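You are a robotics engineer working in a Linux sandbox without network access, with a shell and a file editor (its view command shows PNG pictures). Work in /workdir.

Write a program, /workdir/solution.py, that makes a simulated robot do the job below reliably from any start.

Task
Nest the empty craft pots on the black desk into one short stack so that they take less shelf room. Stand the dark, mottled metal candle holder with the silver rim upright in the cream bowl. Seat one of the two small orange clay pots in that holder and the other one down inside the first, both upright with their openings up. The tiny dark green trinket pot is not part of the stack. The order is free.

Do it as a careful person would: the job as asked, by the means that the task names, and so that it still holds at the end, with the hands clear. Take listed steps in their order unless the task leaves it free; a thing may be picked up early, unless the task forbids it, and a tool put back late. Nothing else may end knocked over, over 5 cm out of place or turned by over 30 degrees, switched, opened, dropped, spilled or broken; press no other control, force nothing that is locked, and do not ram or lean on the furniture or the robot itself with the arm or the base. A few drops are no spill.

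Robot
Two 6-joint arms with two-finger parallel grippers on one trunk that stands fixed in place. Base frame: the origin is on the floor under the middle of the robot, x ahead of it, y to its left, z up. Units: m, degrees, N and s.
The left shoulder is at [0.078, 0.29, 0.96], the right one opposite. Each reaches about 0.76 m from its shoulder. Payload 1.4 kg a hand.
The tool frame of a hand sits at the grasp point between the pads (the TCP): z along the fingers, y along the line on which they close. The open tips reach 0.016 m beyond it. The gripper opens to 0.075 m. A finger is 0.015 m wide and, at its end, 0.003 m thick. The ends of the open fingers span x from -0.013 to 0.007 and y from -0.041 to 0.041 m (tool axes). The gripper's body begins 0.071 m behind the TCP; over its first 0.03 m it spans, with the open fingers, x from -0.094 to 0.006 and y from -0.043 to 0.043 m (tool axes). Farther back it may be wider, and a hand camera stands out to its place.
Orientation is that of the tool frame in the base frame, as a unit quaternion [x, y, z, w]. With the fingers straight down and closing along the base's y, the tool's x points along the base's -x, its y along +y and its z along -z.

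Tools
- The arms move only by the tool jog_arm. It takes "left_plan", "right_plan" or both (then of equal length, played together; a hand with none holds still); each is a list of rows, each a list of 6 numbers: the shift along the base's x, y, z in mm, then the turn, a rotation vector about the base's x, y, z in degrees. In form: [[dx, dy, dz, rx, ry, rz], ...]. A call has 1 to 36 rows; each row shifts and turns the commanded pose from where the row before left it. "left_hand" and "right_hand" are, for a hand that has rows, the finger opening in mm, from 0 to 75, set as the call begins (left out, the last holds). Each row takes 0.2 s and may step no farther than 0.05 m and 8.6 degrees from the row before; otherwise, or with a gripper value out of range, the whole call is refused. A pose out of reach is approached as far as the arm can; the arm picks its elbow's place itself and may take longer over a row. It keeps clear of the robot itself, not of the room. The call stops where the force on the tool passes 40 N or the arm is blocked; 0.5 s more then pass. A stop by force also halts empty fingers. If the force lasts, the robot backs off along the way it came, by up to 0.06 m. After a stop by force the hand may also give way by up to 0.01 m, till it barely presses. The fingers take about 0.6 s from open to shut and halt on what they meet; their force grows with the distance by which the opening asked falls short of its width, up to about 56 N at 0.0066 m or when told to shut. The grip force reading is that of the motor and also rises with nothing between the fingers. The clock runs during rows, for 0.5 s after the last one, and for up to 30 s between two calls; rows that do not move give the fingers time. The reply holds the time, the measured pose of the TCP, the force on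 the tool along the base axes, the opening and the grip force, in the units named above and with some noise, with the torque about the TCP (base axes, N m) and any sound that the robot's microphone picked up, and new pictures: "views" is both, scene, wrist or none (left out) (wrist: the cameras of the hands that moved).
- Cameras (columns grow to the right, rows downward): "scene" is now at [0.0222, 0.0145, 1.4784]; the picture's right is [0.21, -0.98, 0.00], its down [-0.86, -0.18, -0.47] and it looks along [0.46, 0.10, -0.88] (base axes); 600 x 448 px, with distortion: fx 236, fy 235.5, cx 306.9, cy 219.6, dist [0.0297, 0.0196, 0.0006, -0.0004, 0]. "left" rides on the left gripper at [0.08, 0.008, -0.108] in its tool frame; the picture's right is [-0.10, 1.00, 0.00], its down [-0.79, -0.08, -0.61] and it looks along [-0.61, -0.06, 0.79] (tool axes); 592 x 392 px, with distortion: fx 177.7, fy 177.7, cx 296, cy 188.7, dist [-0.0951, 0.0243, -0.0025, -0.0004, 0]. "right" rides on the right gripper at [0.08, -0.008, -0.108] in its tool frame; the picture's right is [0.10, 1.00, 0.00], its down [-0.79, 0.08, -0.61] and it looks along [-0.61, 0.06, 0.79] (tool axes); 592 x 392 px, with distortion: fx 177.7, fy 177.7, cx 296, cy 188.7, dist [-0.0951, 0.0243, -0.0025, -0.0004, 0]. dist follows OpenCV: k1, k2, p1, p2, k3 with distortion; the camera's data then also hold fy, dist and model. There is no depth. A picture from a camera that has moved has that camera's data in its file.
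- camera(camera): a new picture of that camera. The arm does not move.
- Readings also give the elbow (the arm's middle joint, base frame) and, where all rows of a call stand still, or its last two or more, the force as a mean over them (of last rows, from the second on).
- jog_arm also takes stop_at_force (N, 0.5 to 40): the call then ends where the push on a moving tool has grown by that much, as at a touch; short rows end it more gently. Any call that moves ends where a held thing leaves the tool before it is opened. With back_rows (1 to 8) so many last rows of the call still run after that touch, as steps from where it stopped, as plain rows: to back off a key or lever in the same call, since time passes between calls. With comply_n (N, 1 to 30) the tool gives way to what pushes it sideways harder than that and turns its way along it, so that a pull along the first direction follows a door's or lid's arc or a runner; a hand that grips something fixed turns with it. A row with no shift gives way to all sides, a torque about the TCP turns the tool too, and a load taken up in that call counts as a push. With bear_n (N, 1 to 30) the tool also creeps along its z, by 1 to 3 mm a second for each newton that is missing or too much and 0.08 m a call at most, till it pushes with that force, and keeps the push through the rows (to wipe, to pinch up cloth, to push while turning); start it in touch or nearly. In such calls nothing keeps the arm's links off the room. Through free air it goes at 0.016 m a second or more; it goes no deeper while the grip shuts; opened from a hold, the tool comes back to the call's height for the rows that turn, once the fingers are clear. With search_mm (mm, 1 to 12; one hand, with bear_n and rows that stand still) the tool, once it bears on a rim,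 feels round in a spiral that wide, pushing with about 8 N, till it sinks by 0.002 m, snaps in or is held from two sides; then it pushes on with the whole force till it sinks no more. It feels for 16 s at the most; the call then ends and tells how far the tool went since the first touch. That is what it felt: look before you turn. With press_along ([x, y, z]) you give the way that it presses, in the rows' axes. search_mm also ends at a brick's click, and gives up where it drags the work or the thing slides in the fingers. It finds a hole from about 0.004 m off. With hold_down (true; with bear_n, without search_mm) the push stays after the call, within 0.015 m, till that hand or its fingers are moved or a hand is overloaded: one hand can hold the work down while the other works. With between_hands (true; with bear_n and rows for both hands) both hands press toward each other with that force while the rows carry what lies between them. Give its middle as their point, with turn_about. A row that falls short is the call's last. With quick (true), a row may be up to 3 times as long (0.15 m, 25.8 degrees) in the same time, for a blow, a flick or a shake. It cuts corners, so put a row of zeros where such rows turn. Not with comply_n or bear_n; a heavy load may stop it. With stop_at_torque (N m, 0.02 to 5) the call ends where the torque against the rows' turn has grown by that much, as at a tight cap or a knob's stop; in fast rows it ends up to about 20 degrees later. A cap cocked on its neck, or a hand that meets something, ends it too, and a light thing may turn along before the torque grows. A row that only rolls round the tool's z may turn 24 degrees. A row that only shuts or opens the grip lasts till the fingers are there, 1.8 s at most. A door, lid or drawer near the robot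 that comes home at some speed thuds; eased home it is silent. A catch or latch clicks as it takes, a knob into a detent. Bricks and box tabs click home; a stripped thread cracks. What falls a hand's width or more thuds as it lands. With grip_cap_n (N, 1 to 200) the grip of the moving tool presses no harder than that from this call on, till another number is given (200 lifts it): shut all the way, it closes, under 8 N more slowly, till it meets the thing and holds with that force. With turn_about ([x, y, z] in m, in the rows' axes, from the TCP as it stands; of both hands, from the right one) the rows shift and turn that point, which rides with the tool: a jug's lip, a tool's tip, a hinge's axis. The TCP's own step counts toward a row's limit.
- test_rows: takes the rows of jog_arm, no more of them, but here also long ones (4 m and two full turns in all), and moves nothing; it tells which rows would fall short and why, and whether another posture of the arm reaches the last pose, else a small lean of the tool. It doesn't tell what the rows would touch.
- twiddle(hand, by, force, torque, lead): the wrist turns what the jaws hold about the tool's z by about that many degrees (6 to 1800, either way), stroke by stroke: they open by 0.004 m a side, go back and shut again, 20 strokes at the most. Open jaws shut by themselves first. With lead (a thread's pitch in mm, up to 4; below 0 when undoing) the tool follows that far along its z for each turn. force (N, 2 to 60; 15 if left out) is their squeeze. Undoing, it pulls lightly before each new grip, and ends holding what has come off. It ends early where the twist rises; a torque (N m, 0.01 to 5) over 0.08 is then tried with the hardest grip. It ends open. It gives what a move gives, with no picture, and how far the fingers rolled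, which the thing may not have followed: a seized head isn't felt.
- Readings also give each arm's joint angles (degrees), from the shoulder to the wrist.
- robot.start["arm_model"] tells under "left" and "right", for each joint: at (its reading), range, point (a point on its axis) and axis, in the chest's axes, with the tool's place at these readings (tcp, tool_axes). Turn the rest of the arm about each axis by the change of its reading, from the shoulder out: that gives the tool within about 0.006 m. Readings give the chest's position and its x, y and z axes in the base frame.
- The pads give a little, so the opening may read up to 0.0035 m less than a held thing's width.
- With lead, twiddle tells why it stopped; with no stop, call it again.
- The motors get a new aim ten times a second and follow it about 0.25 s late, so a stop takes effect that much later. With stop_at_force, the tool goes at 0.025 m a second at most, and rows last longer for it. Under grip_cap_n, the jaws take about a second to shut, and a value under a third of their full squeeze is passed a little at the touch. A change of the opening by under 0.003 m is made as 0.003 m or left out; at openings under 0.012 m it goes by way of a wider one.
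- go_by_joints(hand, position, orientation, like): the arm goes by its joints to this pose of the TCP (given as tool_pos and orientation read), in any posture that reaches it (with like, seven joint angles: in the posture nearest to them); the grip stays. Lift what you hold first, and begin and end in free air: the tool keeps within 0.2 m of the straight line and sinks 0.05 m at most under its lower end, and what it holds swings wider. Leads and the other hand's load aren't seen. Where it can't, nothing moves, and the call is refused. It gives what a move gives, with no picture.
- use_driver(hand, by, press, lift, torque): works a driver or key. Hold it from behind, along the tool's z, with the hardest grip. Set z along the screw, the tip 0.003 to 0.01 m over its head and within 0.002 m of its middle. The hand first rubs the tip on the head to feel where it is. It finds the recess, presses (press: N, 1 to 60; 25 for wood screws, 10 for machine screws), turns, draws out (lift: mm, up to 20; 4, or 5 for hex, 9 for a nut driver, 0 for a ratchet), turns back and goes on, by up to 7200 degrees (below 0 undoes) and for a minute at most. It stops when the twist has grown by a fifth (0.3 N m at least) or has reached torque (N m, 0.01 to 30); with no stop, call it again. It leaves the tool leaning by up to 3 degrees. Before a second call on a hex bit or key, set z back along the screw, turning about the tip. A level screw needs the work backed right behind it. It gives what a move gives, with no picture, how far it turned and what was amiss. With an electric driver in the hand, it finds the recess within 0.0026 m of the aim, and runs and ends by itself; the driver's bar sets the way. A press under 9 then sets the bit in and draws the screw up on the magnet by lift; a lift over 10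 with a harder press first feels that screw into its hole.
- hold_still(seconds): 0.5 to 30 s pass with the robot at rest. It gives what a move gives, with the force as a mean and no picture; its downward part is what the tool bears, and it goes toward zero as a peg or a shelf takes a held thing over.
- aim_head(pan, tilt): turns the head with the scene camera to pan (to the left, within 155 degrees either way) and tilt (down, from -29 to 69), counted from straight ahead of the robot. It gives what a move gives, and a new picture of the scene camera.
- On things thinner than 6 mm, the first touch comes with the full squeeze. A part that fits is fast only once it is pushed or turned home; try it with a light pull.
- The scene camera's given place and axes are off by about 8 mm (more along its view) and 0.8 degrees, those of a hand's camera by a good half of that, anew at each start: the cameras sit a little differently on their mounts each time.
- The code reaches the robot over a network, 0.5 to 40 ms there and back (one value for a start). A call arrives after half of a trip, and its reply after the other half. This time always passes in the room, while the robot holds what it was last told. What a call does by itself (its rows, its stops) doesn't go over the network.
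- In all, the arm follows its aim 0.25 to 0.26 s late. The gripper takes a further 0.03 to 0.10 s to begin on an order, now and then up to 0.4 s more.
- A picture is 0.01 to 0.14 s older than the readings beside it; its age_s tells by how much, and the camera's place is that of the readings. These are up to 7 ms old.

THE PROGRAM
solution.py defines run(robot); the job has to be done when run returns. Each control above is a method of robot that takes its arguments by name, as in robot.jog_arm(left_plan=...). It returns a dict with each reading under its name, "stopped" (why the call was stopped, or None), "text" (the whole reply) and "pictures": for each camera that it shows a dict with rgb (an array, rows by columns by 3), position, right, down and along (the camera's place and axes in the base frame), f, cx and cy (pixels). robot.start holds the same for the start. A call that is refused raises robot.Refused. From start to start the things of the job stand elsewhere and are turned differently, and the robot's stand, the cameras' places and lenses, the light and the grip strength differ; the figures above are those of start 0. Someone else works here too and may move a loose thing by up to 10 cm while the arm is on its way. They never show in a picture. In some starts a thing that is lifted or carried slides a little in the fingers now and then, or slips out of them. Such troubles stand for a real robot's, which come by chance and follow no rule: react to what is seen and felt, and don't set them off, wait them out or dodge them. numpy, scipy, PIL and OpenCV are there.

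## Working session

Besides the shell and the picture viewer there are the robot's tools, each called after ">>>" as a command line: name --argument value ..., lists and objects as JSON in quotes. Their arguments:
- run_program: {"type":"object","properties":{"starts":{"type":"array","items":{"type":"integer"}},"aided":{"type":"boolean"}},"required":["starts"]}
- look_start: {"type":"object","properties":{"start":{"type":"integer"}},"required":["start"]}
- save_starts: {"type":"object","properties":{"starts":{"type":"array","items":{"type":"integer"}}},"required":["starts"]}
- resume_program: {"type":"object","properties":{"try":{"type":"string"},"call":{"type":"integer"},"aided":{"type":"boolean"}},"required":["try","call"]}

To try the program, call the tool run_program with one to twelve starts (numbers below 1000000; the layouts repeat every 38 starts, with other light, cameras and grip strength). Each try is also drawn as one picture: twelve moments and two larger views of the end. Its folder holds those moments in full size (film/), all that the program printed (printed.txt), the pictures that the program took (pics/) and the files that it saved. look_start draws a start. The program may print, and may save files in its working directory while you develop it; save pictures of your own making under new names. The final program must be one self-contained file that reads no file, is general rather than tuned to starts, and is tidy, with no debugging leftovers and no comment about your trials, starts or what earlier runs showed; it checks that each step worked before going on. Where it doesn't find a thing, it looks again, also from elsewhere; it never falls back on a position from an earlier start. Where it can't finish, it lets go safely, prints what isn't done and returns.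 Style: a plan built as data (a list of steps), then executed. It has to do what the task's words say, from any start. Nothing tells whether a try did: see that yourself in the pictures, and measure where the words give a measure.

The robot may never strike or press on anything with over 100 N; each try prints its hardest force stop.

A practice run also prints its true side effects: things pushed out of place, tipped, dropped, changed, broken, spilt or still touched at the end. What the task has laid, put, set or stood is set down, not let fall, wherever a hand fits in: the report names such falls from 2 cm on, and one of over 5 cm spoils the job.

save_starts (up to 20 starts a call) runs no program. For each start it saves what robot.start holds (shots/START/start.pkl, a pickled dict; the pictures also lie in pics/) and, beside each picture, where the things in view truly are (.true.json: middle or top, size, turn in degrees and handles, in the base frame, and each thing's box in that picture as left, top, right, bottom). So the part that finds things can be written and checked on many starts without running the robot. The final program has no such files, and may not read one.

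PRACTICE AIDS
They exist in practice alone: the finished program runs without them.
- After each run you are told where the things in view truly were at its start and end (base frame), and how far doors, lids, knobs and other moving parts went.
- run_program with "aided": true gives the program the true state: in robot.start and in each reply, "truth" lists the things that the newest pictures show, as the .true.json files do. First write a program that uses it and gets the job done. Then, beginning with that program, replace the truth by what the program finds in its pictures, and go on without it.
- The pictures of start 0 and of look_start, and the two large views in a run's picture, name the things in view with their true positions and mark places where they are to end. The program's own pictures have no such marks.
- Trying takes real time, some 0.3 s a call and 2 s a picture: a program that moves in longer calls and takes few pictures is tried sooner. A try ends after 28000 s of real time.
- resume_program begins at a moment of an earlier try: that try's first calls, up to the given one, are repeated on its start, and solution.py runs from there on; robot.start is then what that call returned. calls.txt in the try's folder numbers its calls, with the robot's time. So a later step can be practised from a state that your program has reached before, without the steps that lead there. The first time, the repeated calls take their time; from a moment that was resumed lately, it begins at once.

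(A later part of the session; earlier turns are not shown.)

```bash
cd /workdir && md5sum solution.py && wc -l src/*.py && cat build.sh nt.sh && cat src/d_job.py
```

```text
6714e3f26768aa22483eae137dae379a  solution.py
  473 src/a_vision.py
  329 src/b_hand.py
  213 src/c_plan.py
  427 src/d_job.py
   25 src/x_probe.py
   68 src/y_mess.py
  118 src/z_debug.py
 1653 total
#!/bin/sh
cd /workdir
F="src/a_vision.py src/b_hand.py src/c_plan.py src/d_job.py"
if [ "$1" = clean ]; then cat $F > solution.py
elif [ "$1" = mess ]; then cat $F src/z_debug.py src/y_mess.py > solution.py
else cat $F src/z_debug.py > solution.py; fi
python3 -m py_compile solution.py
#!/bin/sh
# nt.sh RUN PATTERN BEFORE AFTER
d=$(ls -d runs/*$1 | tail -1)
grep -B$3 -A$4 -E "$2" $d/notes.txt | sed -e 's/ sh=.*tw=\[[^]]*\]//' -e 's/| [a-z]* pot q0.00[^|]*|/|/' -e 's/approached as far as the arm can: //' -e 's/  */ /g'| cut -c1-250


# ---------------------------------------------------------------------- job

HEAD_POSES = ((0, 52), (20, 45), (-20, 45), (0, 64))
FINGER_CHECKS = ((0.36, 0.27, -30, 42), (0.36, 0.27, -35, 8), (0.36, 0.33, 5, 55), (0.3, 0.42, 25, 20))
ROUNDS = 16


class Impasse(Exception):
    """Trying again cannot help."""


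class Job:
    def __init__(self, robot):
        self.robot = robot
        self.hands = [Hand(robot, side) for side in ("left", "right")]
        self.bowl, self.holder = Thing("bowl", BOWL, None), Thing("holder", HOLDER, None)
        self.pots = [Thing("pot", POT, None), Thing("pot", POT, None)]
        self.things, self.unprepared = [], list(self.hands)
        self.spots = self.home = None

    def undone(self):
        """What is still to be done, in words."""
        holder, *pots = (bool(not t.on or t.tilt > TOPPLED) for t in [self.holder] + self.pots)
        return (["the holder is not upright in the bowl"] * holder
                + ["the first pot is not upright in the holder"] * all(pots)
                + ["the second pot is not upright in the first"] * any(pots))

    def topmost(self, thing):
        """What is on top of the stack that rises from this thing."""
        return next((self.topmost(t) for t in self.things if t.on is thing), thing)

    # -- mapping

    def park(self, hand):
        if hand.pos[2] < 0.87:
            hand.withdraw(UP, 0.885 - hand.pos[2], 0.012)
        pos = np.array([0.27, 0.47 * hand.sign, 1.02])
        if np.linalg.norm(pos - hand.pos) > 0.04:
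            hand.go(pos, attitude(25 * hand.sign, 25), 0.035)

    def prepare(self, hand):
        """Learn where the hand's camera sits, against a background that shows the fingers well."""
        results = []
        for x, y, yaw, tilt in FINGER_CHECKS:
            hand.go(np.array([x, y * hand.sign, 1.0]), attitude(yaw * hand.sign, tilt), 0.035)
            results.append((hand.calibrate(), hand.mount))
            if results[-1][0] > 0.5:
                break
        hand.mount = max(results, key=lambda result: result[0])[1]
        self.park(hand)

    def survey(self, disturbed):
        """Find all that is on the desk, with the arms out of the way.  After a mishap, look closely too."""
        for pan, tilt in HEAD_POSES * 3:
            view = View(self.robot.aim_head(pan=pan, tilt=tilt)["pictures"]["scene"])
            if self.locate(view):
                if self.spots is None:
                    self.spots, self.home = self.desk_spots(view), self.bowl.pos
                untouched = not (disturbed or any(t.on for t in self.things))
                if untouched or self.confirm() or any(self.search(hand) and self.confirm() for hand in self.hands):
                    return
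        raise Impasse("the stack is unfinished, because not all of its things are to be seen")

    def locate(self, view):
        """Map the desk from the head's picture.  A pot that is not in sight is taken to be in the holder."""
        def likeliest(thing, finds, faintest):
            def likelihood(found):
                moved = 1 if thing.pos is None else apart(found[0].pos, thing.pos)
                return found[1] + 0.15 * (moved < 0.14) + 0.15 * (moved < 0.03)

            best = max(finds, key=likelihood)
            return best[0] if likelihood(best) > faintest else None

        holder = likeliest(self.holder, scan(view, HOLDER), 0.72)
        if not holder:
            return False
        beneath, score = sweep(view, replace(holder, shape=BOWL), [holder, Thing("", POT, holder.at(0.04))], 0.025)
        bowl = likeliest(self.bowl, scan(view, BOWL) + [(beneath, score + 0.4)], 0.9)
        if not bowl:
            return False
        self.bowl.pos = bowl.pos
        self.holder.on = self.bowl if apart(holder.pos, bowl.pos) < 0.05 else None
        self.holder.pos, self.holder.axis = self.bowl.seat if self.holder.on else holder.pos, UP
        for pot, base in zip(self.pots, [self.holder] + self.pots):
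            pot.on, pot.pos, pot.axis = base, base.seat, UP
        self.find_pot(view, 0.62)
        self.find_pot(view, 0.62)
        stack = [self.bowl, self.holder] + self.pots
        self.things = stack + [replace(t, name="trinket") for t, score in scan(view, TRINKET, stack)[:3]
                               if score > 0.8 and clearance(t.pos, t, stack) > 0]
        return True

    def find_pot(self, view, faintest):
        """Whether the picture shows one more loose pot; it then replaces one that was thought to be in the holder."""
        view.cover(self.holder.points(np.vstack([ring(HOLDER.radius, h) for h in (0, 0.08)])))
        found, score = scan(view, POT, [self.holder] + self.pots)[0]
        missing = [pot for pot in self.pots if pot.on]
        if missing and score > faintest:
            missing[-1].on, missing[-1].pos, missing[-1].axis = None, found.pos, UP
        return bool(missing) and score > faintest

    def search(self, hand):
        """Look over the desk with a hand's camera for a pot that is hidden from the head."""
        hand.go(np.array([0.46, 0.22 * hand.sign, 1.02]), attitude(-25 * hand.sign, 25), 0.035, opening=0.02)
        hand.look(self.things, None, 36)
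        self.park(hand)
        return self.find_pot(hand.view, 0.4)

    def peer(self, thing, aside):
        """Bring the nearer hand's camera over a thing, turned aside by some degrees."""
        hand = min(self.hands, key=lambda h: apart(thing.pos, h.base))
        self.park(without(self.hands, hand)[0])
        yaw = hand.bearing(thing.pos) + aside
        poses = [(np.r_[thing.middle[:2], DESK + 0.14] - back * heading(yaw), attitude(yaw, tilt))
                 for back, tilt in grid(np.arange(0.03, 0.35, 0.03), (15, 25, 35, 45))]
        hand.go(*max(poses, key=lambda pose: min(hand.room(*pose)[0], 0.03)), 0.035, opening=0.02)
        return hand

    def examine(self, thing):
        """Find from two sides how a thing stands or lies."""
        views = []
        for aside in (-25, 25):
            hand = self.peer(thing, aside)
            hand.look(without(self.things, thing), None, 36)
            views.append(hand.view)
        fit = tumble(views, thing, without(self.things, thing))
        if fit.quality > 0.55 and fit.thing.tilt > TOPPLED:
            thing.move(fit.thing, self.things)
        return fit.quality > 0.55

    def confirm(self):
        """Whether a close look shows the holder, the pot on top in it and the loose pots where the map has them."""
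        holder, top = self.holder, self.topmost(self.holder)
        hand = self.peer(holder, 0)
        hand.look(self.things, holder, 36)
        seen = hand.look(self.things, holder, 16)
        found = ((not holder.on or self.bowl in seen)
                 and (holder in seen or self.examine(holder))
                 and (top is holder or top in seen or holder.tilt > TOPPLED)
                 and all(self.examine(pot) for pot in self.pots if not pot.on))
        for hand in self.hands:
            self.park(hand)
        return found

    def desk_spots(self, view):
        """Places with bare desk all round: there the picture is as grey as it is beside the things."""
        soft = cv2.GaussianBlur(view.rgb, (0, 0), 1.5)
        warmth = (soft[..., 0] - soft[..., 2]) / (soft[..., 0] + soft[..., 2] + 10)
        beside = np.vstack([t.pos + ring(t.shape.radius + 0.04, 0) for t in [self.bowl, self.holder] + self.pots])
        grey = np.median(view.sample(warmth, view.pixels(beside)))
        spots = grid(np.arange(0.38, 0.72, 0.02), np.arange(-0.34, 0.35, 0.02), [DESK])
        disc = np.vstack([ring(r, 0) for r in (0.02, 0.04, 0.055, 0.07)])
        return spots[(view.sample(warmth, view.pixels(spots[:, None] + disc)) < grey + 0.05).mean(1) > 0.98]

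    # -- planning

    def handy(self, thing, count, hands):
        """Free spots for a thing, well apart, that lie nearest to these hands."""
        chosen = []
        for spot_ in sorted(self.spots, key=lambda s: max(apart(s, hand.base) for hand in hands)):
            if len(chosen) < count and clearance(spot_, thing, self.things) > 0.04:
                chosen += [spot_] * all(apart(spot_, other) > 0.05 for other in chosen)
        return chosen

    def rightings(self, thing):
        """Lists of steps that stand a toppled thing up, at once or after laying it down anew."""
        spots = [s for hands in (self.hands, self.hands[:1], self.hands[1:]) for s in self.handy(thing, 2, hands)]
        yield from ([Step(thing, spot=s)] for s in spots)
        if not any(t.on is thing for t in self.things):
            for spot_ in spots:
                for yaw in range(0, 360, 45):
                    yield [Step(thing, spot=spot_, axis=leaning(yaw, thing.shape.lying)), Step(thing, spot=spot_)]

    def stackings(self):
        """Lists of steps that finish the stack.  The pots go into the holder while it stands
        on the desk, because the bowl may be too far away to reach down into it there.
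        A bowl that is out of reach is fetched to within a little of where it first stood.
        A pot that has caught at a slant in the other one is seated anew."""
        bowl, holder, top = self.bowl, self.holder, self.topmost(self.holder)
        loose = [pot for pot in self.pots if not pot.on]
        askew = bool(not loose and (top.tilt > TOPPLED or angle(top.axis, holder.axis) > 7))
        nearest = min(self.hands, key=lambda hand: apart(self.home, hand.base))
        too_far = np.clip(apart(self.home, nearest.base) - 0.69, 0, 0.03)
        clearings = [[(pot, s)] for pot in loose for hand in self.hands for s in self.handy(pot, 2, [hand])]
        stagings = [[]] * (not (askew and holder.on)) + [[(holder, s)] for s in self.handy(holder, 8, self.hands)]
        fetchings = [[], [(bowl, self.home - too_far * heading(nearest.bearing(self.home)))]]
        for clearing, fetching, staging, backward in product([[]] + clearings, fetchings, stagings, (1, -1)):
            order = loose[::backward]
            yield ([Step(thing, spot=s) for thing, s in clearing + staging]
                   + [Step(pot, base) for pot, base in zip(order, [top] + order)]
                   + [Step(top, top.on)] * askew
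                   + [Step(thing, spot=s) for thing, s in fetching]
                   + [Step(holder, bowl)] * bool(staging or not holder.on))

    def plan(self):
        """The cheapest list of steps from the present state."""
        toppled = [t for t in [self.holder] + self.pots if t.tilt > TOPPLED and (t is self.holder or not t.on)]
        best, lowest = None, np.inf
        for steps in self.rightings(toppled[0]) if toppled else self.stackings():
            cost = rehearse(steps, self.hands, self.things, lowest)
            if cost < lowest:
                best, lowest = steps, cost
        if best is None:
            raise Setback("no arm can get at everything")
        return best

    # -- doing

    def see(self, hand, thing, span):
        """Look at a thing, and more widely if it is not found at once."""
        for width in (span, span + 16):
            seen = hand.look(self.things, thing, width)
            if hand.load and not hand.holds:
                raise Setback(f"the {hand.load.name} has slipped out of the fingers")
            if not thing or thing in seen or thing.root in seen:
                return seen
        raise Setback(f"the {thing.root.name} is not where it was")

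    def aim(self, step):
        """Choose the way and the turn for a step anew, now that the thing's place is better known."""
        if rehearse([step], [step.hand], self.things) == np.inf:
            raise Setback(f"the {step.thing.name} cannot be reached")
        return step.way, stance(step.hand, step.way.take, step.thing, obstacles(self.things, step.thing),
                                HOVER, step.way.turns)[1]

    def take(self, step):
        hand, thing = step.hand, step.thing

        def pose(lift, aside=0.0, back=0.0):
            pos, rot = way.take.pose(thing, yaw)
            way_in = (way.retreat(thing, yaw) - UP) * min(lift, 0.025)
            return pos + UP * lift + way_in + aside * rot[:, 1] - back * rot[:, 2] * [1, 1, 0], rot

        def close_in(lift, tries):
            hand.reach(*pose(lift), way.play, 0.01, tries, borne=10, heavy=bool(way.haul))

        def off():
            return (pose(0)[0] - hand.pos) @ hand.rot

        def watch(span):
            self.see(hand, thing, span)
            if apart(thing.pos, aimed_at) > 0.025:
                raise Setback(f"the {thing.name} has been moved")

        way, yaw = self.aim(step)
        hand.go(*pose(HOVER, back=0.05), 0.035, opening=way.take.opening)
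        self.see(hand, thing, 36)
        (way, yaw), aimed_at = self.aim(step), thing.pos
        if np.linalg.norm(rotvec(pose(0)[1] @ hand.rot.T)) > 0.25 or abs(hand.opening - way.take.opening) > 0.002:
            hand.go(*pose(HOVER), 0.025, opening=way.take.opening)
            watch(24)
        round_pots = 0.005 * np.sign(way.take.pos[1]) * any(t.on is thing for t in self.things)
        for _ in range(3):
            hand.reach(*pose(0.05, round_pots), 0.002, 0.015)
            watch(14)
            if round_pots:
                hand.reach(*pose(0.028, round_pots), 0.002, 0.01, 2)
            close_in(0.025, 6)
            close_in(0, 2)
            if thing.tilt < TOPPLED:
                watch(12)
            if np.linalg.norm(off()) < 5 * way.play:
                break
            hand.withdraw(way.retreat(thing, yaw), 0.03)
        else:
            raise Setback(f"the fingers do not get round the {thing.name}")
        if np.linalg.norm(off()) > way.play + 0.0005:
            close_in(0, 2)
        slack = off() * [1, 0, 1]
        for grip in way.haul:
            hand.haul(*grip.pose(thing, yaw), grip.opening)
        hand.jog([STILL] * 7, opening=0, grip_cap_n=40 if thing.shape is POT else 200)
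        if not (0.0008 < hand.opening < 0.014 if way.pinches else 0.03 < hand.opening < 0.06):
            hand.set_fingers(way.take.opening)
            hand.withdraw(way.retreat(thing, yaw), 0.03)
            raise Setback(f"the fingers did not shut on the {thing.name}")
        thing.on, hand.load, hand.planned = None, thing, way.hold
        hand.held = replace(thing, pos=slack - way.hold.pos @ way.hold.rot, axis=UP @ way.hold.rot)
        hand.carry(self.things)

    def approach(self, step):
        """The cost, the turn and the lean with which the load is best brought to its goal."""
        hand, shape = step.hand, step.thing.shape
        goal, around = step.goal(step.base), obstacles(self.things, step.thing, step.base)
        options = []
        for lean in (0, 3, 6, 9, 12, -4, -8):
            cost, yaw = stance(hand, hand.grip.leaned(lean, shape), goal, around, 0.06,
                               STRAIGHT if shape is BOWL else ALL_ROUND)
            options.append((cost + abs(lean) / 3, yaw, lean))
        return min(options, key=lambda option: option[0])

    def set_down(self, step):
        hand, thing, base = step.hand, step.thing, step.base

        def goal():
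            return step.goal(base)

        def settle():
            _, turn_, lean_ = self.approach(step)
            if turn_ is None:
                raise Setback(f"the place for the {thing.name} cannot be reached")
            return turn_, lean_

        def pose(lift):
            pos, rot = hand.grip.leaned(lean, thing.shape).pose(goal(), yaw)
            room_for_finger = 0.002 * unit((goal().pos - pos) * [1, 1, 0]) * (base is self.holder)
            return pos + UP * lift + room_for_finger, rot

        over = max(t.body[:, 2].max() for t in obstacles(self.things, thing)) + 0.02
        hand.withdraw(UP, max(over - thing.body[:, 2].min(), 0.01), 0.012)
        self.see(hand, None, 20)
        yaw, lean = settle()
        level = goal().body[:, 2].min()
        hand.go(*pose(over - level), 0.02)
        self.see(hand, base, 28)
        yaw, lean = settle()
        if base and base.root.top[2] - level > 0.04:
            hand.reach(*pose(base.root.top[2] - level + 0.008), 0.003, 0.012)
        for allowed in (0.007, 0.009, 0.012):
            hand.reach(*pose(0.034), 0.002, 0.012)
            self.see(hand, base, 12)
            hand.reach(*pose(0.027), 0.0012 if base else 0.003, 0.01)
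            hand.lower(*pose(0), *((0.0015, 0.01) if base else (0.004, 0.019)))
            self.see(hand, base, 8)
            if thing.middle[2] - goal().middle[2] < (allowed if base else 0.025):
                break
            hand.withdraw(UP, 0.015)
        else:
            raise Setback(f"the {thing.name} does not go down")
        hand.set_fingers(hand.opening + 0.01)
        hand.load, thing.on = None, base
        thing.move(replace(goal(), pos=goal().pos + (thing.middle - goal().middle) * [1, 1, 0]), self.things)
        if thing.tilt > TOPPLED and hand.opening < 0.03:
            hand.withdraw(thing.axis, 0.03)
        hand.withdraw(UP, 0.075)

    def check(self, step):
        """See that the thing, and the pot on top of it, sit where they should."""
        seen = self.see(step.hand, step.thing, 14)
        for thing in (step.thing, self.topmost(step.thing)):
            if thing not in seen:
                raise Setback(f"the {thing.name} is not seen in its place")

    def execute(self, steps):
        for step, following in zip(steps, steps[1:] + [None]):
            try:
                self.take(step)
            except Setback:
                step.hand.balked += [step.hand.rot] * int(step.thing.tilt > TOPPLED)
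                raise
            for hand in self.hands:
                hand.balked.clear()
            self.set_down(step)
            self.check(step)
            if not following or following.hand is not step.hand:
                self.park(step.hand)

    def put_away(self, hand):
        """Put the load on the desk, as far as may be from all else, which may have been moved."""
        load = hand.load

        def cost(step):
            crowded = 30 * max(0.12 - clearance(step.spot, load, self.things), 0)
            return self.approach(step)[0] + apart(step.spot, load.pos) + crowded + angle(step.axis, UP)

        axes = [UP] + [leaning(yaw, load.shape.lying) for yaw in range(0, 360, 45)] * int(load.tilt > 45)
        spots = self.handy(load, 40, [hand])
        self.set_down(min((Step(load, spot=s, axis=axis, hand=hand) for s in spots for axis in axes), key=cost))

    def recover(self):
        """Get both hands empty and out of the way."""
        for hand in self.hands:
            if hand.load:
                hand.jog([STILL] * 5)
                hand.carry(self.things)
            if hand.holds:
                self.put_away(hand)
            hand.load = None
            if hand.opening < 0.011:
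                hand.set_fingers(0.014)
            self.park(hand)

    def let_go(self):
        """Lower what is still held until it rests, open the fingers and draw the arms back."""
        with suppress(Setback, ValueError):
            self.recover()
        for hand in self.hands:
            if hand.holds:
                hand.carry(self.things)
                with suppress(Setback):
                    hand.go(hand.pos - UP * (hand.load.body[:, 2].min() - DESK), hand.rot, 0.006, stop_at_force=20)
            with suppress(Setback):
                hand.set_fingers(hand.opening + 0.01)
                self.park(hand)

    def work(self, disturbed):
        while self.unprepared:
            self.prepare(self.unprepared[0])
            self.unprepared.pop(0)
        self.recover()
        self.survey(disturbed)
        for _ in range(4):
            if self.undone():
                self.execute(self.plan())
        view = View(self.robot.aim_head(pan=HEAD_POSES[0][0], tilt=HEAD_POSES[0][1])["pictures"]["scene"])
        if self.undone() or not self.locate(view) or self.undone():
            raise Setback("the stack is not in order")

    def finish(self):
        for round_ in range(ROUNDS):
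            try:
                return self.work(disturbed=round_ > 0)
            except (Setback, self.robot.Refused, ValueError) as setback:
                print("Setback:", setback)
        raise Impasse("; ".join(self.undone()) or "the stack could not be seen to be in order")


def run(robot):
    job = Job(robot)
    try:
        job.finish()
        print("Done: both pots are nested in the holder, and the holder stands in the bowl.")
    except Impasse as impasse:
        job.let_go()
        print("Not done:", impasse)
```

View /workdir/runs/025_start251/film.png

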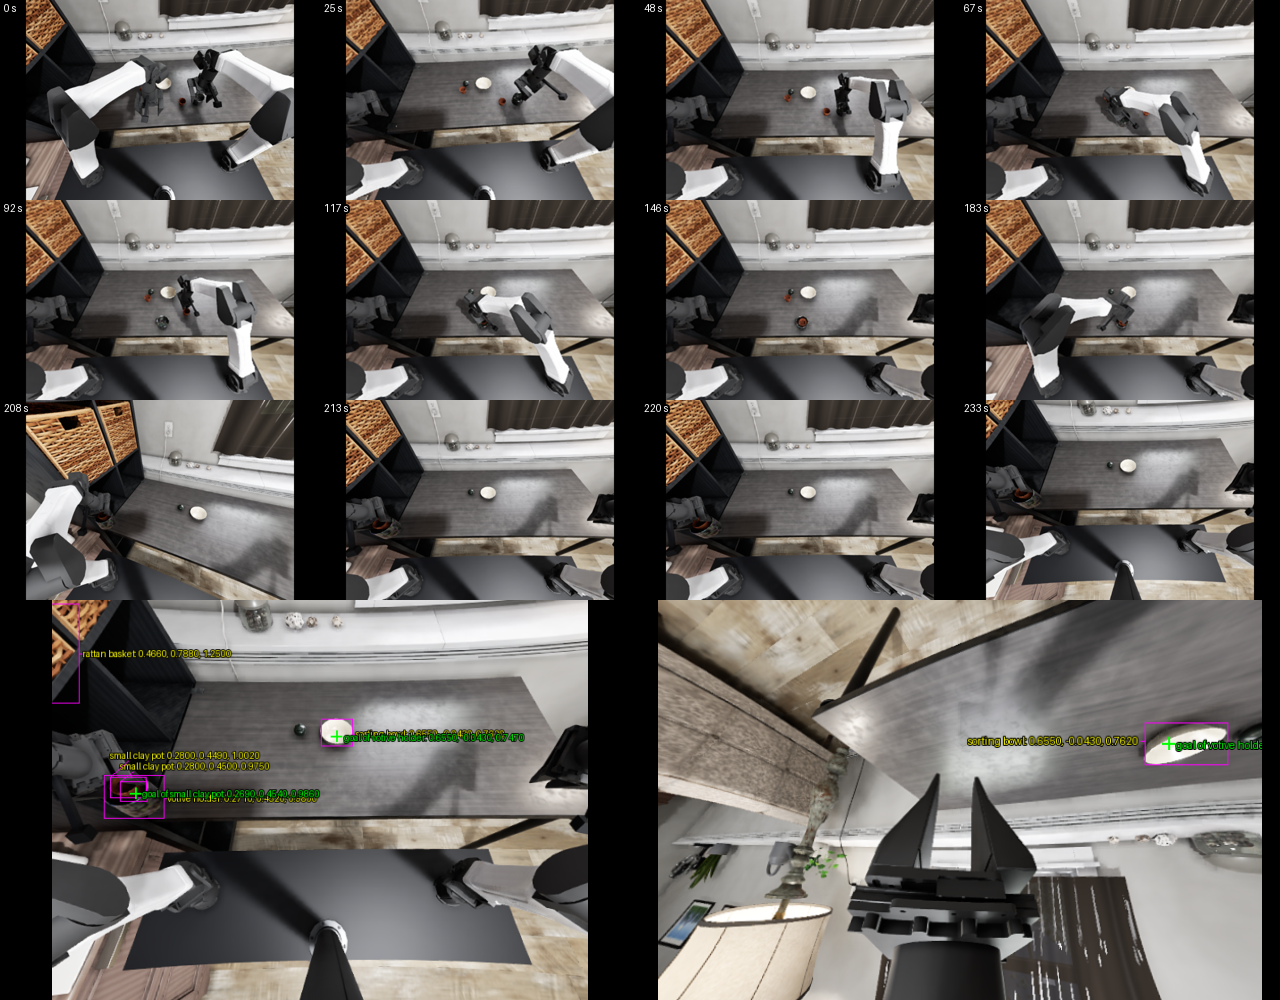

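```bash
cd /workdir && cat src/b_hand.py src/c_plan.py
```

```text
# -------------------------------------------------------------------- hands

TIP = 0.016
FINGER_Z = (-0.060, -0.026, -0.018, -0.010, -0.002, 0.006, 0.014)
FINGER_THICK = (0.027, 0.0134, 0.0099, 0.0071, 0.0058, 0.0043, 0.0029)
HAND_DOUBT = np.r_[0.012, 0.012, 0.006, np.radians([3, 3, 3])]
LOAD_LEEWAY = leeway((0.004, 0.002, 0.004), (5, 6, 8))
LOAD_SLIDES = grid(range(-2, 3), [0], range(-2, 4), range(-2, 3), range(-3, 4), range(-3, 4))
STILL = [0.0] * 6


class Setback(Exception):
    """A step did not go as planned."""


def finger(sign, opening, margin=0.0):
    """Corners of one finger, a wedge that flares away from the camera (tool frame)."""
    corners = []
    for z, thick, back in ((TIP + margin, 0.003, 0.009), (-0.010, 0.007, 0.022), (-0.066, 0.029, 0.088)):
        corners += [[x, sign * (opening / 2 + y), z] for x in (0.007, -back) for y in (-margin, thick + margin)]
    return np.array(corners)


def wrist_angles(rot):
    """Tilt ahead, tilt aside and roll of a tool, in the axes of an arm that faces along x (radians)."""
    return Rotation.from_matrix(attitude(0, 0).T @ rot).as_euler("YXZ") * [-1, 1, 1]


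class Hand:
    """One arm.  Its poses are true ones in the map: the reading plus the error seen by its camera."""

    def __init__(self, robot, side):
        self.robot, self.side = robot, side
        self.sign = 1 if side == "left" else -1
        self.reply = robot.start
        points = np.array(robot.start["arm_model"][side]["point"]) + robot.start["chest position"]
        self.base = np.r_[points[0][:2], points[1][2]]
        self.shift, self.twist, self.mount = np.zeros(3), np.eye(3), np.zeros(3)
        self.doubt = np.diag(HAND_DOUBT ** 2)
        self.goal = self.seen_from = self.reading()
        self.load = self.held = self.planned = self.view = None
        self.balked = []

    def reading(self):
        return (np.array(self.reply[f"{self.side}_tool_pos"], float),
                Rotation.from_quat(self.reply[f"{self.side}_orientation"]).as_matrix())

    @property
    def pos(self):
        return self.reading()[0] + self.shift

    @property
    def rot(self):
        return self.reading()[1] @ self.twist

    @property
    def opening(self):
        return self.reply[f"{self.side}_opening"]

    @property
    def support(self):
        """The upward force on the tool, with the joints' friction in it."""
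        return self.reply[f"{self.side}_ft_force"][2]

    def bearing(self, point):
        return np.degrees(np.arctan2(point[1] - self.base[1], point[0] - self.base[0]))

    def room(self, pos, rot):
        """How far each of these poses lies within the arm's reach; the joints' angles count 4 mm a degree."""
        pos, rot = np.reshape(pos - self.shift, (-1, 3)), np.reshape(rot @ self.twist.T, (-1, 3, 3))
        wrist = pos - rot @ [0.0446, 0, 0.1663] - self.base
        radius = np.hypot(*wrist[:, :2].T)
        facing = turn(np.outer(np.arctan2(wrist[:, 1], wrist[:, 0]), UP))
        tilt, aside, roll = wrist_angles(facing.transpose(0, 2, 1) @ rot).T
        ahead, above = radius - 0.074 * np.sin(tilt) - 0.020, wrist[:, 2] + 0.074 * np.cos(tilt)
        upper, lower, stretch = 0.264, 0.2522, np.hypot(ahead, above)
        bend = np.arccos(np.clip((stretch ** 2 - upper ** 2 - lower ** 2) / (2 * upper * lower), -1, 1))
        rise = np.arctan2(above, ahead) + np.arctan2(lower * np.sin(bend), upper + lower * np.cos(bend))
        joints = np.abs(np.degrees([rise - bend - tilt, aside, roll]).T + [76.2, 0, 0])
        return np.c_[upper + lower - stretch, stretch - 0.16, ahead - 0.05, 0.004 * ([86, 68, 115] - joints)].min(1)

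    # -- moving

    def jog(self, rows, **options):
        if "opening" in options:
            options[f"{self.side}_hand"] = float(np.clip(options.pop("opening") * 1000, 0, 75))
        try:
            self.reply = self.robot.jog_arm(**{f"{self.side}_plan": rows}, **options)
            trouble = self.reply["stopped"]
        except self.robot.Refused as refusal:
            trouble = f"the {self.side} arm refuses: {refusal}"
        if trouble or "out of reach" in self.reply["text"]:
            self.goal = self.reading()
        if trouble:
            raise Setback(trouble)

    def go(self, pos, rot, pace=0.025, **options):
        """Swing round the shoulder to a pose, by at most pace metres a row."""
        ends = (self.goal, (pos - self.shift, rot @ self.twist.T))
        first, last = (np.r_[apart(p, self.base), p[2], np.radians(self.bearing(p)),
                             wrist_angles(turn(-UP * np.radians(self.bearing(p))) @ r)] for p, r in ends)
        change = np.abs(last - first)
        way = np.linalg.norm(change[:3] * [1, 1, max(first[0], last[0])])
        count = int(max(way, 0.24 * change[2:].sum()) / pace) + 1
        shares = np.linspace(0, 1, count + 1)
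        if count > 3:
            shares = np.r_[0, 0.3, np.arange(1, count), count - 0.3, count] / count
        poses = []
        for radius, z, bearing, tilt, aside, roll in first + np.outer(shares, last - first):
            poses.append((np.r_[(self.base + radius * heading(np.degrees(bearing)))[:2], z],
                          Rotation.from_euler("ZY", [bearing, np.pi - tilt]).as_matrix()
                          @ Rotation.from_euler("XZ", [aside, roll]).as_matrix()))
        rows = [self.row(a, b) for a, b in zip(poses, poses[1:])] + [STILL]
        self.goal = ends[1]
        for start in range(0, len(rows), 36):
            self.jog(rows[start:start + 36], **options)

    @staticmethod
    def row(a, b):
        return np.r_[(b[0] - a[0]) * 1000, np.degrees(rotvec(b[1] @ a[1].T))].tolist()

    def reach(self, pos, rot, within, pace=0.025, tries=6, borne=np.inf, heavy=False):
        """Go to a pose, then make up for friction and sag until it is met within so much or the hand is borne.
        A heavy hand is left to sag: once its joints are drawn upward, the least push lifts it."""
        self.go(pos, rot, pace)
        for _ in range(tries):
            self.goal = pos - self.shift, rot @ self.twist.T
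            row = np.array(self.row(self.reading(), self.goal))
            if heavy:
                row[2] = min(row[2], 0)
            miss = max(np.linalg.norm(row[:3]) / 1000, 0.04 * np.radians(np.linalg.norm(row[3:])))
            if miss < within or self.support > borne:
                break
            self.jog([(row * min(0.9, 0.012 / miss, 3 / max(np.linalg.norm(row[3:]), 0.1))).tolist(), STILL])

    def lower(self, pos, rot, within, deepest):
        """Go down to a pose, and on past it until the load rests; then ease the push."""
        borne, depth = self.support + 5, -0.012
        self.reach(pos - UP * depth, rot, within, 0.006, 2, borne)
        while self.support < borne and depth < deepest:
            height, depth = self.pos[2], depth + (0.007 if depth < 0 else 0.003)
            self.go(pos - UP * depth, rot, 0.006)
            if depth > 0.004 and height - self.pos[2] < 0.0008:
                break
        self.go(pos - UP * min(depth - 0.005, 0), rot, 0.006)

    def haul(self, pos, rot, opening):
        """Narrow the fingers onto a rim and draw it along to a pose, without letting it lift the hand."""
        for move in (partial(self.set_fingers, opening), partial(self.go, pos, rot, 0.005)):
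            move()
            lifted = self.reading()[0][2] - self.goal[0][2]
            if lifted > 0.003:
                self.jog([[0, 0, -1000 * min(lifted, 0.012), 0, 0, 0], STILL])

    def withdraw(self, way, length, pace=0.008):
        """Go off in a straight line, from the height at which the hand has come to rest."""
        pos, rot = self.goal
        self.reach(np.r_[pos[:2] + self.shift[:2], self.pos[2]] + length * way, rot @ self.twist, 0.008, pace, 3)

    def set_fingers(self, opening, **options):
        self.jog([STILL] * 4, opening=opening, **options)

    # -- seeing

    def picture(self):
        """A fresh picture, with the camera's place given in the tool frame."""
        self.jog([STILL], views="wrist")
        view = View(self.reply["pictures"][self.side])
        pos, rot = self.reading()
        view.pos, view.rot = (view.pos - pos) @ rot + self.mount, rot.T @ view.rot
        return view

    def calibrate(self):
        """Find where the camera sits from the fingers' outer edges, open and nearly shut."""
        z = np.linspace(0.013, -0.026, 16)
        shots = []
        for opening in (0.015, 0.075):
            self.set_fingers(opening)
            view = self.picture()
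            view.pos -= self.mount
            for sign in (1, -1):
                y = self.opening / 2 + np.interp(z, FINGER_Z, FINGER_THICK)
                points = np.c_[np.full(len(z), 0.006), sign * y, z]
                steps = np.gradient(view.pixels(points), axis=0)
                normals = sign * steps[:, ::-1] * [1, -1] / np.linalg.norm(steps, axis=1)[:, None]
                tip = [[0.006, sign * (self.opening / 2 + 0.002), TIP]] * 3
                shots.append((view, np.vstack([points, tip]), np.vstack([normals, [[0, -1]] * 3])))
        best = np.zeros(3)
        for step, count in ((0.001, 11), (0.00025, 6)):
            offsets = best + step * grid(*[np.arange(-count, count + 1)] * 3)
            falls = []
            for view, points, normals in shots:
                pixels = view.pixels(points - offsets[:, None])
                inner, outer = (view.sample(view.cues["dark"], pixels + k * normals) for k in (-0.9, 0.9))
                falls.append(np.tanh((inner - outer) / 0.5).mean(1))
            index = np.argmax(np.mean(falls, 0) - 150 * (offsets ** 2).sum(1))
            best = offsets[index]
        self.mount = best
        return min(fall[index] for fall in falls)

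    def look(self, things, target=None, span=24):
        """Fit the things in sight, the load and the hand's own error; gives each one's quality."""
        view = self.view = self.picture()
        for sign in (1, -1):
            corners = finger(sign, self.opening, 0.002)
            view.cover(corners[:8])
            view.cover(corners[4:])
        view.cover(grid([0.008, -0.094], [-0.045, 0.045], [-0.060, -0.10]))
        eye = view.pos, view.rot

        def follow():
            view.pos, view.rot = self.pos + self.rot @ eye[0], self.rot @ eye[1]
            self.carry(things)

        follow()
        wanted = target and target.root
        matches = {}
        for thing in things:
            central = unit(thing.middle - view.pos) @ view.rot[:, 2] > 0.62
            bystander = central and not thing.on and thing.shape is not TRINKET
            if (thing is wanted or bystander) and thing is not self.load:
                fit = spot(view, thing, without(things, thing), span)
                least_quality, least_share = (0.5, 0.2) if thing is wanted else (0.72, 0.6)
                if fit.quality > least_quality and fit.share > least_share:
                    matches[thing] = fit.match
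        seen = self.adjust(view, follow, things, matches, wanted)
        if self.load:
            seen[self.load] = self.check_load(view, things)
        for thing in sorted(things, key=lambda t: t.pos[2]):
            covered = any(t.on is thing and t.shape is thing.shape for t in things)
            if thing.on and thing.root is wanted and not covered:
                fit = fit_seated(view, thing, without(things, thing))
                if fit.quality > 0.55 and fit.share > 0.3:
                    thing.move(fit.thing, things)
                    seen[thing] = fit.quality
                    if thing.on.shape is POT:
                        thing.on.pos = np.r_[thing.pos[:2], thing.on.pos[2]]
        return seen

    def adjust(self, view, follow, things, matches, wanted):
        """Least squares over the hand's error and the places of the matched things on the desk."""
        pos, rot = self.reading()
        travel = np.linalg.norm(pos - self.seen_from[0]) + 0.3 * np.linalg.norm(rotvec(rot @ self.seen_from[1].T))
        doubt = self.doubt + np.diag((HAND_DOUBT * min(0.8, 0.1 + 2.5 * travel)) ** 2)
        shift, twist = self.shift, self.twist
        guesses = {t: replace(t) for t in matches}
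        while True:
            self.shift, self.twist = shift, twist
            for thing, guess in guesses.items():
                thing.move(guess, things)
            follow()
            if not matches:
                return {}
            size = 6 + 2 * len(matches)
            spreads = np.repeat([0.015 if t is wanted else 0.005 for t in matches], 2)
            prior = np.diag(np.r_[np.zeros(6), spreads ** -2])
            prior[:6, :6] = np.linalg.inv(doubt)
            for round_, tolerance in enumerate((50, 20, 3, 1.5, 1, 1, 1)):
                normal = prior.copy()
                pull = prior @ np.concatenate([self.shift - shift, rotvec(self.twist @ twist.T)]
                                              + [(t.pos - guesses[t].pos)[:2] for t in matches])
                for k, thing in enumerate(matches, 3):
                    if round_ in (3, 5):
                        features = matches[thing].outline.features
                        matches[thing] = Match.of(view, thing, without(things, thing), 2, features) or matches[thing]
                    world, misses, slopes = matches[thing].slopes(view, thing)
                    jacobian = np.zeros((len(misses), size))
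                    jacobian[:, :6] = -np.c_[slopes, np.cross(world - self.pos, slopes) @ rot]
                    jacobian[:, 2 * k:2 * k + 2] = slopes[:, :2]
                    weighted = jacobian.T * (0.4 * matches[thing].weights / (1 + (misses / tolerance) ** 2))
                    normal += weighted @ jacobian
                    pull += weighted @ misses
                step = -np.linalg.solve(normal, pull)
                self.shift, self.twist = self.shift + step[:3], turn(step[3:6]) @ self.twist
                for k, thing in enumerate(matches, 3):
                    thing.move(replace(thing, pos=thing.pos + np.r_[step[2 * k:2 * k + 2], 0]), things)
                follow()
            quality = {t: match.quality(view, t) for t, match in matches.items()}
            flaws = {t: 0.45 - quality[t] if t is wanted
                     else max(0.65 - quality[t], 20 * (apart(t.pos, guesses[t].pos) - 0.012)) for t in matches}
            worst = max(flaws, key=flaws.get)
            if flaws[worst] <= 0:
                self.doubt = np.linalg.inv(normal)[:6, :6]
                self.seen_from = pos, rot
                return quality
            del matches[worst]

    # -- carrying

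    def hold(self, thing):
        """Note how a thing sits in the fingers."""
        self.load = thing
        self.held = replace(thing, pos=(thing.pos - self.pos) @ self.rot, axis=thing.axis @ self.rot)

    @property
    def holds(self):
        return self.load is not None and self.opening > 0.0008

    @property
    def grip(self):
        """The planned grip as it has turned out."""
        rot = turn(swing(self.planned.rot @ self.held.axis, UP)) @ self.planned.rot
        return replace(self.planned, pos=-rot @ self.held.pos, rot=rot)

    def carry(self, things):
        if self.load:
            self.load.move(replace(self.held, pos=self.pos + self.rot @ self.held.pos, axis=self.rot @ self.held.axis),
                           things)

    def check_load(self, view, things):
        """Follow the load as it slides between the pads or turns about them; gives the quality of its fit."""
        load, others = self.load, without(things, self.load)
        match = Match.of(view, load, others, 2)
        if match is None:
            return 0.0
        arm = load.middle - self.pos - 0.006 * self.rot[:, 2]
        modes = np.block([[self.rot, np.cross(self.rot.T, arm).T], [np.zeros((3, 3)), self.rot]]) @ LOAD_LEEWAY
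        slides = LOAD_SLIDES @ modes.T
        slid = nudged(load, slides[contrasts(view, load, others, slides).argmax()])
        near, far = snap(view, load, others, modes / 2), snap(view, slid, others, modes / 2)
        best = Fit(replace(load), match, match.quality(view, load))
        for fit, gain in ((near, 0.05), (far, 0.15)):
            if fit.quality > max(best.quality + gain, 0.55) and fit.share > 0.35:
                best = fit
        load.move(best.thing, things)
        self.hold(load)
        return best.quality


# --------------------------------------------------------------------- plan

CAMERA_BOX = grid([0.072, 0.106], [-0.026, 0.026], [-0.137, -0.103])
PALM = np.vstack([grid([0.006, -0.094], [-0.043, 0, 0.043], [-0.071, -0.10]), [-0.14, 0, -0.085]])
STRAIGHT, TURNS, ALL_ROUND = (0,), (0, 15, -15, 30, -30, 50, -50, 75, -75), tuple(range(-180, 180, 10))
HOVER = 0.1
STEP_COST = 1.5


@lru_cache(None)
def hand_body(opening):
    """Points on the camera, the palm and along the fingers' edges (tool frame)."""
    fingers = [finger(sign, opening) for sign in (1, -1)]
    return np.vstack([CAMERA_BOX, PALM, *(np.linspace(f[:8], f[4:], 5).reshape(-1, 3) for f in fingers)])


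@dataclass(frozen=True)
class Grip:
    """The hand's pose on an upright thing that has its foot at the origin, and the fingers' opening."""
    pos: np.ndarray
    rot: np.ndarray
    opening: float

    @classmethod
    def at(cls, point, depth, opening, tilt, roll=0.0):
        """The fingers lean forward by tilt and have this point between them, depth behind their tips."""
        rot = attitude(0, tilt, roll)
        return cls(point - rot @ [-0.001, 0, TIP - depth], rot, opening)

    def pose(self, thing, yaw):
        """The hand's pose on a thing, turned about its axis by yaw (one or several)."""
        about = turn(swing(UP, thing.axis)) @ turn(np.multiply.outer(np.radians(yaw), UP))
        return thing.pos + about @ self.pos, about @ self.rot

    def leaned(self, degrees, shape):
        """The same grip with the thing tipped toward the robot on the edge of its foot."""
        tip = turn([0, -np.radians(degrees), 0])
        return replace(self, pos=tip @ self.pos + UP * shape.foot * abs(tip[0, 2]), rot=tip @ self.rot)

    def gap(self, pos, rot, obstacles):
        """The room left between the hand in this pose and the desk or the obstacles."""
        points = hand_body(self.opening) @ rot.T + pos
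        return min([points[:, 2].min() - DESK + 0.008] + [o.distance(points) for o in obstacles])


@dataclass(frozen=True)
class Way:
    """A way to move a thing: how the fingers get round it and how they then hold it.
    Where these differ, the hand first hauls the rim toward itself, which tips the wall into the fingers."""
    cost: float
    take: Grip
    hold: Grip
    turns: tuple
    haul: tuple = ()
    lean: float = 0.0

    @property
    def pinches(self):
        """Whether one finger goes inside, so that the wall lies between the two."""
        return self.hold.opening < 0.04

    @property
    def play(self):
        """How closely the hand has to meet its pose before the fingers shut."""
        return 0.003 if self.haul else 0.0015

    def retreat(self, thing, yaw):
        """The direction in which the fingers come off the thing."""
        if self.haul:
            return -self.take.pose(thing, yaw)[1][:, 2]
        return thing.axis if self.pinches else UP


def near_wall_way(shape, tilt, roll):
    """The way to take a far holder or bowl by the wall that faces the robot."""
    flare, height, opening, lean = (0, 0.047, 0.06, 0) if shape is HOLDER else (22, 0.038, 0.04, 8)
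    slope, rim = np.radians(tilt - flare), np.array([0.003 - shape.radius, 0, shape.height])
    clear = TIP * np.sin(slope) - opening / 2 * np.cos(slope) + 0.01
    take = Grip.at((0.002 - shape.radius - max(clear, 0), 0, height), TIP, opening, tilt, roll)
    hold = Grip.at(rim, 0.018, 0.02, flare, roll)
    pull = hold.leaned(tilt - flare, shape).pos - [shape.foot * (1 - np.cos(slope)), 0, 0] - take.pos
    on_rim = max(2 * abs((rim - take.pos) @ take.rot[:, 1]) - 0.003, 0.016)
    haul = Grip(take.pos + pull * [0.7, 0, 0.35], take.rot, on_rim), Grip(take.pos + 0.85 * pull, take.rot, 0.013)
    return Way(1.5 + (tilt / 50) ** 6, take, hold, STRAIGHT, haul, lean)


def pot_rim_grips(tilt):
    return [Grip.at((0, side * 0.023, 0.042), 0.008, 0.02, tilt) for side in (1, -1) if abs(tilt) < 40]


def holder_rim_grips(tilt, opening):
    shallower = 0.004 * np.sin(np.radians(tilt))
    return [Grip.at((shallower, side * 0.039, 0.052 + abs(shallower)), 0.011, opening, tilt) for side in (1, -1)]


def toppled_grips(shape):
    """The grips on a thing that lies or is to lie, each with its cost: round its collar or waist, or by its rim."""
    if shape is HOLDER:
        return [((tilt / 55) ** 4, grip) for tilt in range(-55, 56, 10) for grip in holder_rim_grips(tilt, 0.022)]
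    grips = []
    for tilt in range(-145, 146, 10):
        grips.append(((tilt / 150) ** 4, Grip.at((0, 0, 0.041), 0.012, 0.07, tilt)))
        grips += [((tilt / 150) ** 4, Grip.at((0, 0, 0.022), 0.01, 0.06, tilt))] * (abs(tilt) > 120)
        grips += [(1.0, grip) for grip in pot_rim_grips(tilt)]
    return grips


def upright_grips(shape, confined, laden):
    """The grips on a standing thing, each with its cost.  Within the holder there is room for a grip on a rim only."""
    tilts = range(12, 63, 5)
    if shape is POT and confined:
        return [((tilt / 28) ** 4, grip) for tilt in tilts for grip in pot_rim_grips(tilt)]
    if shape is POT:
        return [((tilt / 50) ** 4, Grip.at((0, 0, 0.041), 0.012, 0.075, tilt)) for tilt in tilts]
    opening = 0.014 if laden else 0.022
    return [((tilt / 55) ** 4, grip) for tilt in tilts for grip in holder_rim_grips(tilt, opening) if shape is HOLDER]


@lru_cache(None)
def ways(shape, confined, laden, toppled):
    """The ways to move a thing, cheapest first."""
    grips, turns = (toppled_grips(shape), ALL_ROUND) if toppled else (upright_grips(shape, confined, laden), TURNS)
    found = [Way(cost, grip, grip, turns) for cost, grip in grips]
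    if shape is not POT and not (confined or laden or toppled):
        found += [near_wall_way(shape, tilt, roll) for tilt, roll in grid(range(32, 63, 5), (90, -90))]
    return sorted(found, key=lambda way: way.cost)


def stance(hand, grip, thing, obstacles, rise, turns):
    """The cost and the turn with which a hand best has this grip on a thing.  Tight places cost more, so does
    an attitude in which the hand has just failed, and most of all a pose at the very end of its reach."""
    yaws = hand.bearing(thing.pos) + np.array(turns)
    pos, rot = grip.pose(thing, yaws)
    room = np.minimum(hand.room(pos, rot), hand.room(pos + UP * rise, rot) + 0.003)
    costs = (np.abs(turns) / (100 if thing.tilt < TOPPLED else 1000)
             + sum(2 * ((rot * failed).sum((1, 2)) > 2.7) for failed in hand.balked)
             + (np.maximum(0.03 - room, 0) / 0.015) ** 2 + 6 * (room < 0.004))
    best = np.inf, None
    for index in np.argsort(costs):
        if room[index] > -0.012 and costs[index] < best[0]:
            gap = grip.gap(pos[index], rot[index], obstacles)
            cost = costs[index] + (max(0.022 - gap, 0) / 0.012) ** 2
            if gap > 0.003 and cost < best[0]:
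                best = cost, yaws[index]
    return best


@dataclass
class Step:
    """Take a thing and seat it in base, or put it at a spot on the desk with this axis."""
    thing: Thing
    base: Thing = None
    spot: np.ndarray = None
    axis: np.ndarray = field(default_factory=UP.copy)
    hand: Hand = None
    way: Way = None

    def goal(self, base):
        return replace(self.thing, pos=base.seat, axis=UP) if base else self.thing.rested(self.spot, self.axis)


def obstacles(things, *besides):
    roots = [t.root for t in besides if t]
    return [t for t in things if t.root not in roots]


def clearance(spot_, thing, things):
    """The room between a thing at this spot and all else."""
    gaps = [apart(spot_, o.middle) - o.shape.radius - thing.shape.radius for o in obstacles(things, thing)]
    return min(gaps, default=np.inf)


def equip(step, hands, world):
    """Choose a step's hand and way.  world maps each thing to its state at that time, and is moved on."""
    things, thing, base = list(world.values()), world[step.thing], world.get(step.base)
    goal = step.goal(base)
    riders = [t for t in things if t.rides(thing)]
    lowest = np.inf
    if not base and clearance(step.spot, thing, things) < (0.003 if thing.shape is BOWL else 0.035):
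        return lowest
    confined = base is not None and (base.shape is not POT or thing.on is base)
    for way in ways(thing.shape, confined, bool(riders), not base and max(thing.tilt, goal.tilt) > TOPPLED):
        for hand in hands:
            total = STEP_COST + way.cost
            if riders:
                outward = way.take.pose(thing, hand.bearing(thing.pos))[0] - thing.top
                total += 0.2 + 20 * unit(outward) @ (riders[-1].top - thing.top)
            for grip in (way.take, *way.haul[-1:]):
                if total < lowest:
                    total += stance(hand, grip, thing, obstacles(things, thing), HOVER, way.turns)[0]
            if total < lowest:
                grip = way.hold.leaned(way.lean, thing.shape)
                total += stance(hand, grip, goal, obstacles(things, thing, base), 0.06, way.turns)[0]
            if total < lowest:
                lowest, step.hand, step.way = total, hand, way
    thing.move(goal, things)
    thing.on = base
    return lowest


def rehearse(steps, hands, things, limit=np.inf):
    """The cost of a list of steps, played through on a copy of the things."""
    world = {t: replace(t) for t in things}
    for copy in world.values():
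        copy.on = world.get(copy.on)
    total = 0.0
    for done, step in enumerate(steps, 1):
        total += equip(step, hands, world)
        if total + STEP_COST * (len(steps) - done) >= limit:
            return np.inf
    return total
```

```bash
cd /workdir && cat calls.py; sed -n 112,140p runs/025_start251/calls.txt | cut -c1-260; ls runs/025_start251/pics | tail -25 | grep png
```

```text
import pickle,sys,glob,numpy as np
from scipy.spatial.transform import Rotation as R
np.set_printoptions(precision=1,suppress=True,linewidth=220)
d=sys.argv[1];d=sorted(glob.glob(f'runs/{d}'))[-1] if '_' in d else sorted(glob.glob(f'runs/*_start{d}'))[-1]
start,log=pickle.load(open(d+'/log.pkl','rb'))
for i in range(int(sys.argv[2])-1,int(sys.argv[3])):
    n,k,r=log[i]
    side='left' if 'left_plan' in k else 'right'
    rows=np.array(k.get(side+'_plan',[[0]*6]))
    z=R.from_quat(r[side+'_orientation']).as_matrix()[:,2]
    ex=[l[:110] for l in r['text'].split('\n') if 'reach' in l or 'stopped' in l or 'sound' in l]
    print(i+1,r['t'],side[0],len(rows),rows.sum(0),k.get(side+'_hand',''),'->',np.array(r[side+'_tool_pos'])*1000,'tilt %.1f'%np.degrees(np.arccos(-z[2])),'o',r[side+'_opening'],'F',np.array(r[side+'_ft_force']),'q',np.array(r[side+'_joint angles'])[[1,3,4,5]],[e[e.find('row'):] for e in ex])
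112 160.7 s jog_arm
113 162.1 s jog_arm
114 163.0 s jog_arm
115 163.9 s jog_arm
116 164.6 s jog_arm
117 165.6 s jog_arm
118 166.5 s jog_arm
119 167.4 s jog_arm
120 170.0 s jog_arm
121 172.5 s jog_arm
122 173.4 s jog_arm
123 174.1 s jog_arm
124 178.1 s jog_arm
125 178.9 s jog_arm
126 180.2 s jog_arm
127 181.2 s jog_arm
128 181.9 s jog_arm
129 183.1 s jog_arm
130 184.1 s jog_arm
131 185.4 s jog_arm
132 186.3 s jog_arm
133 187.2 s jog_arm
134 188.3 s jog_arm
135 189.5 s jog_arm
136 190.4 s jog_arm
137 191.3 s jog_arm
138 192.4 s jog_arm
139 193.2 s jog_arm
140 194.6 s jog_arm
171_left.png
174_scene.png
175_scene.png
176_scene.png
177_scene.png
178_scene.png
179_scene.png
180_scene.png
181_scene.png
182_scene.png
183_scene.png
184_scene.png
185_scene.png
```

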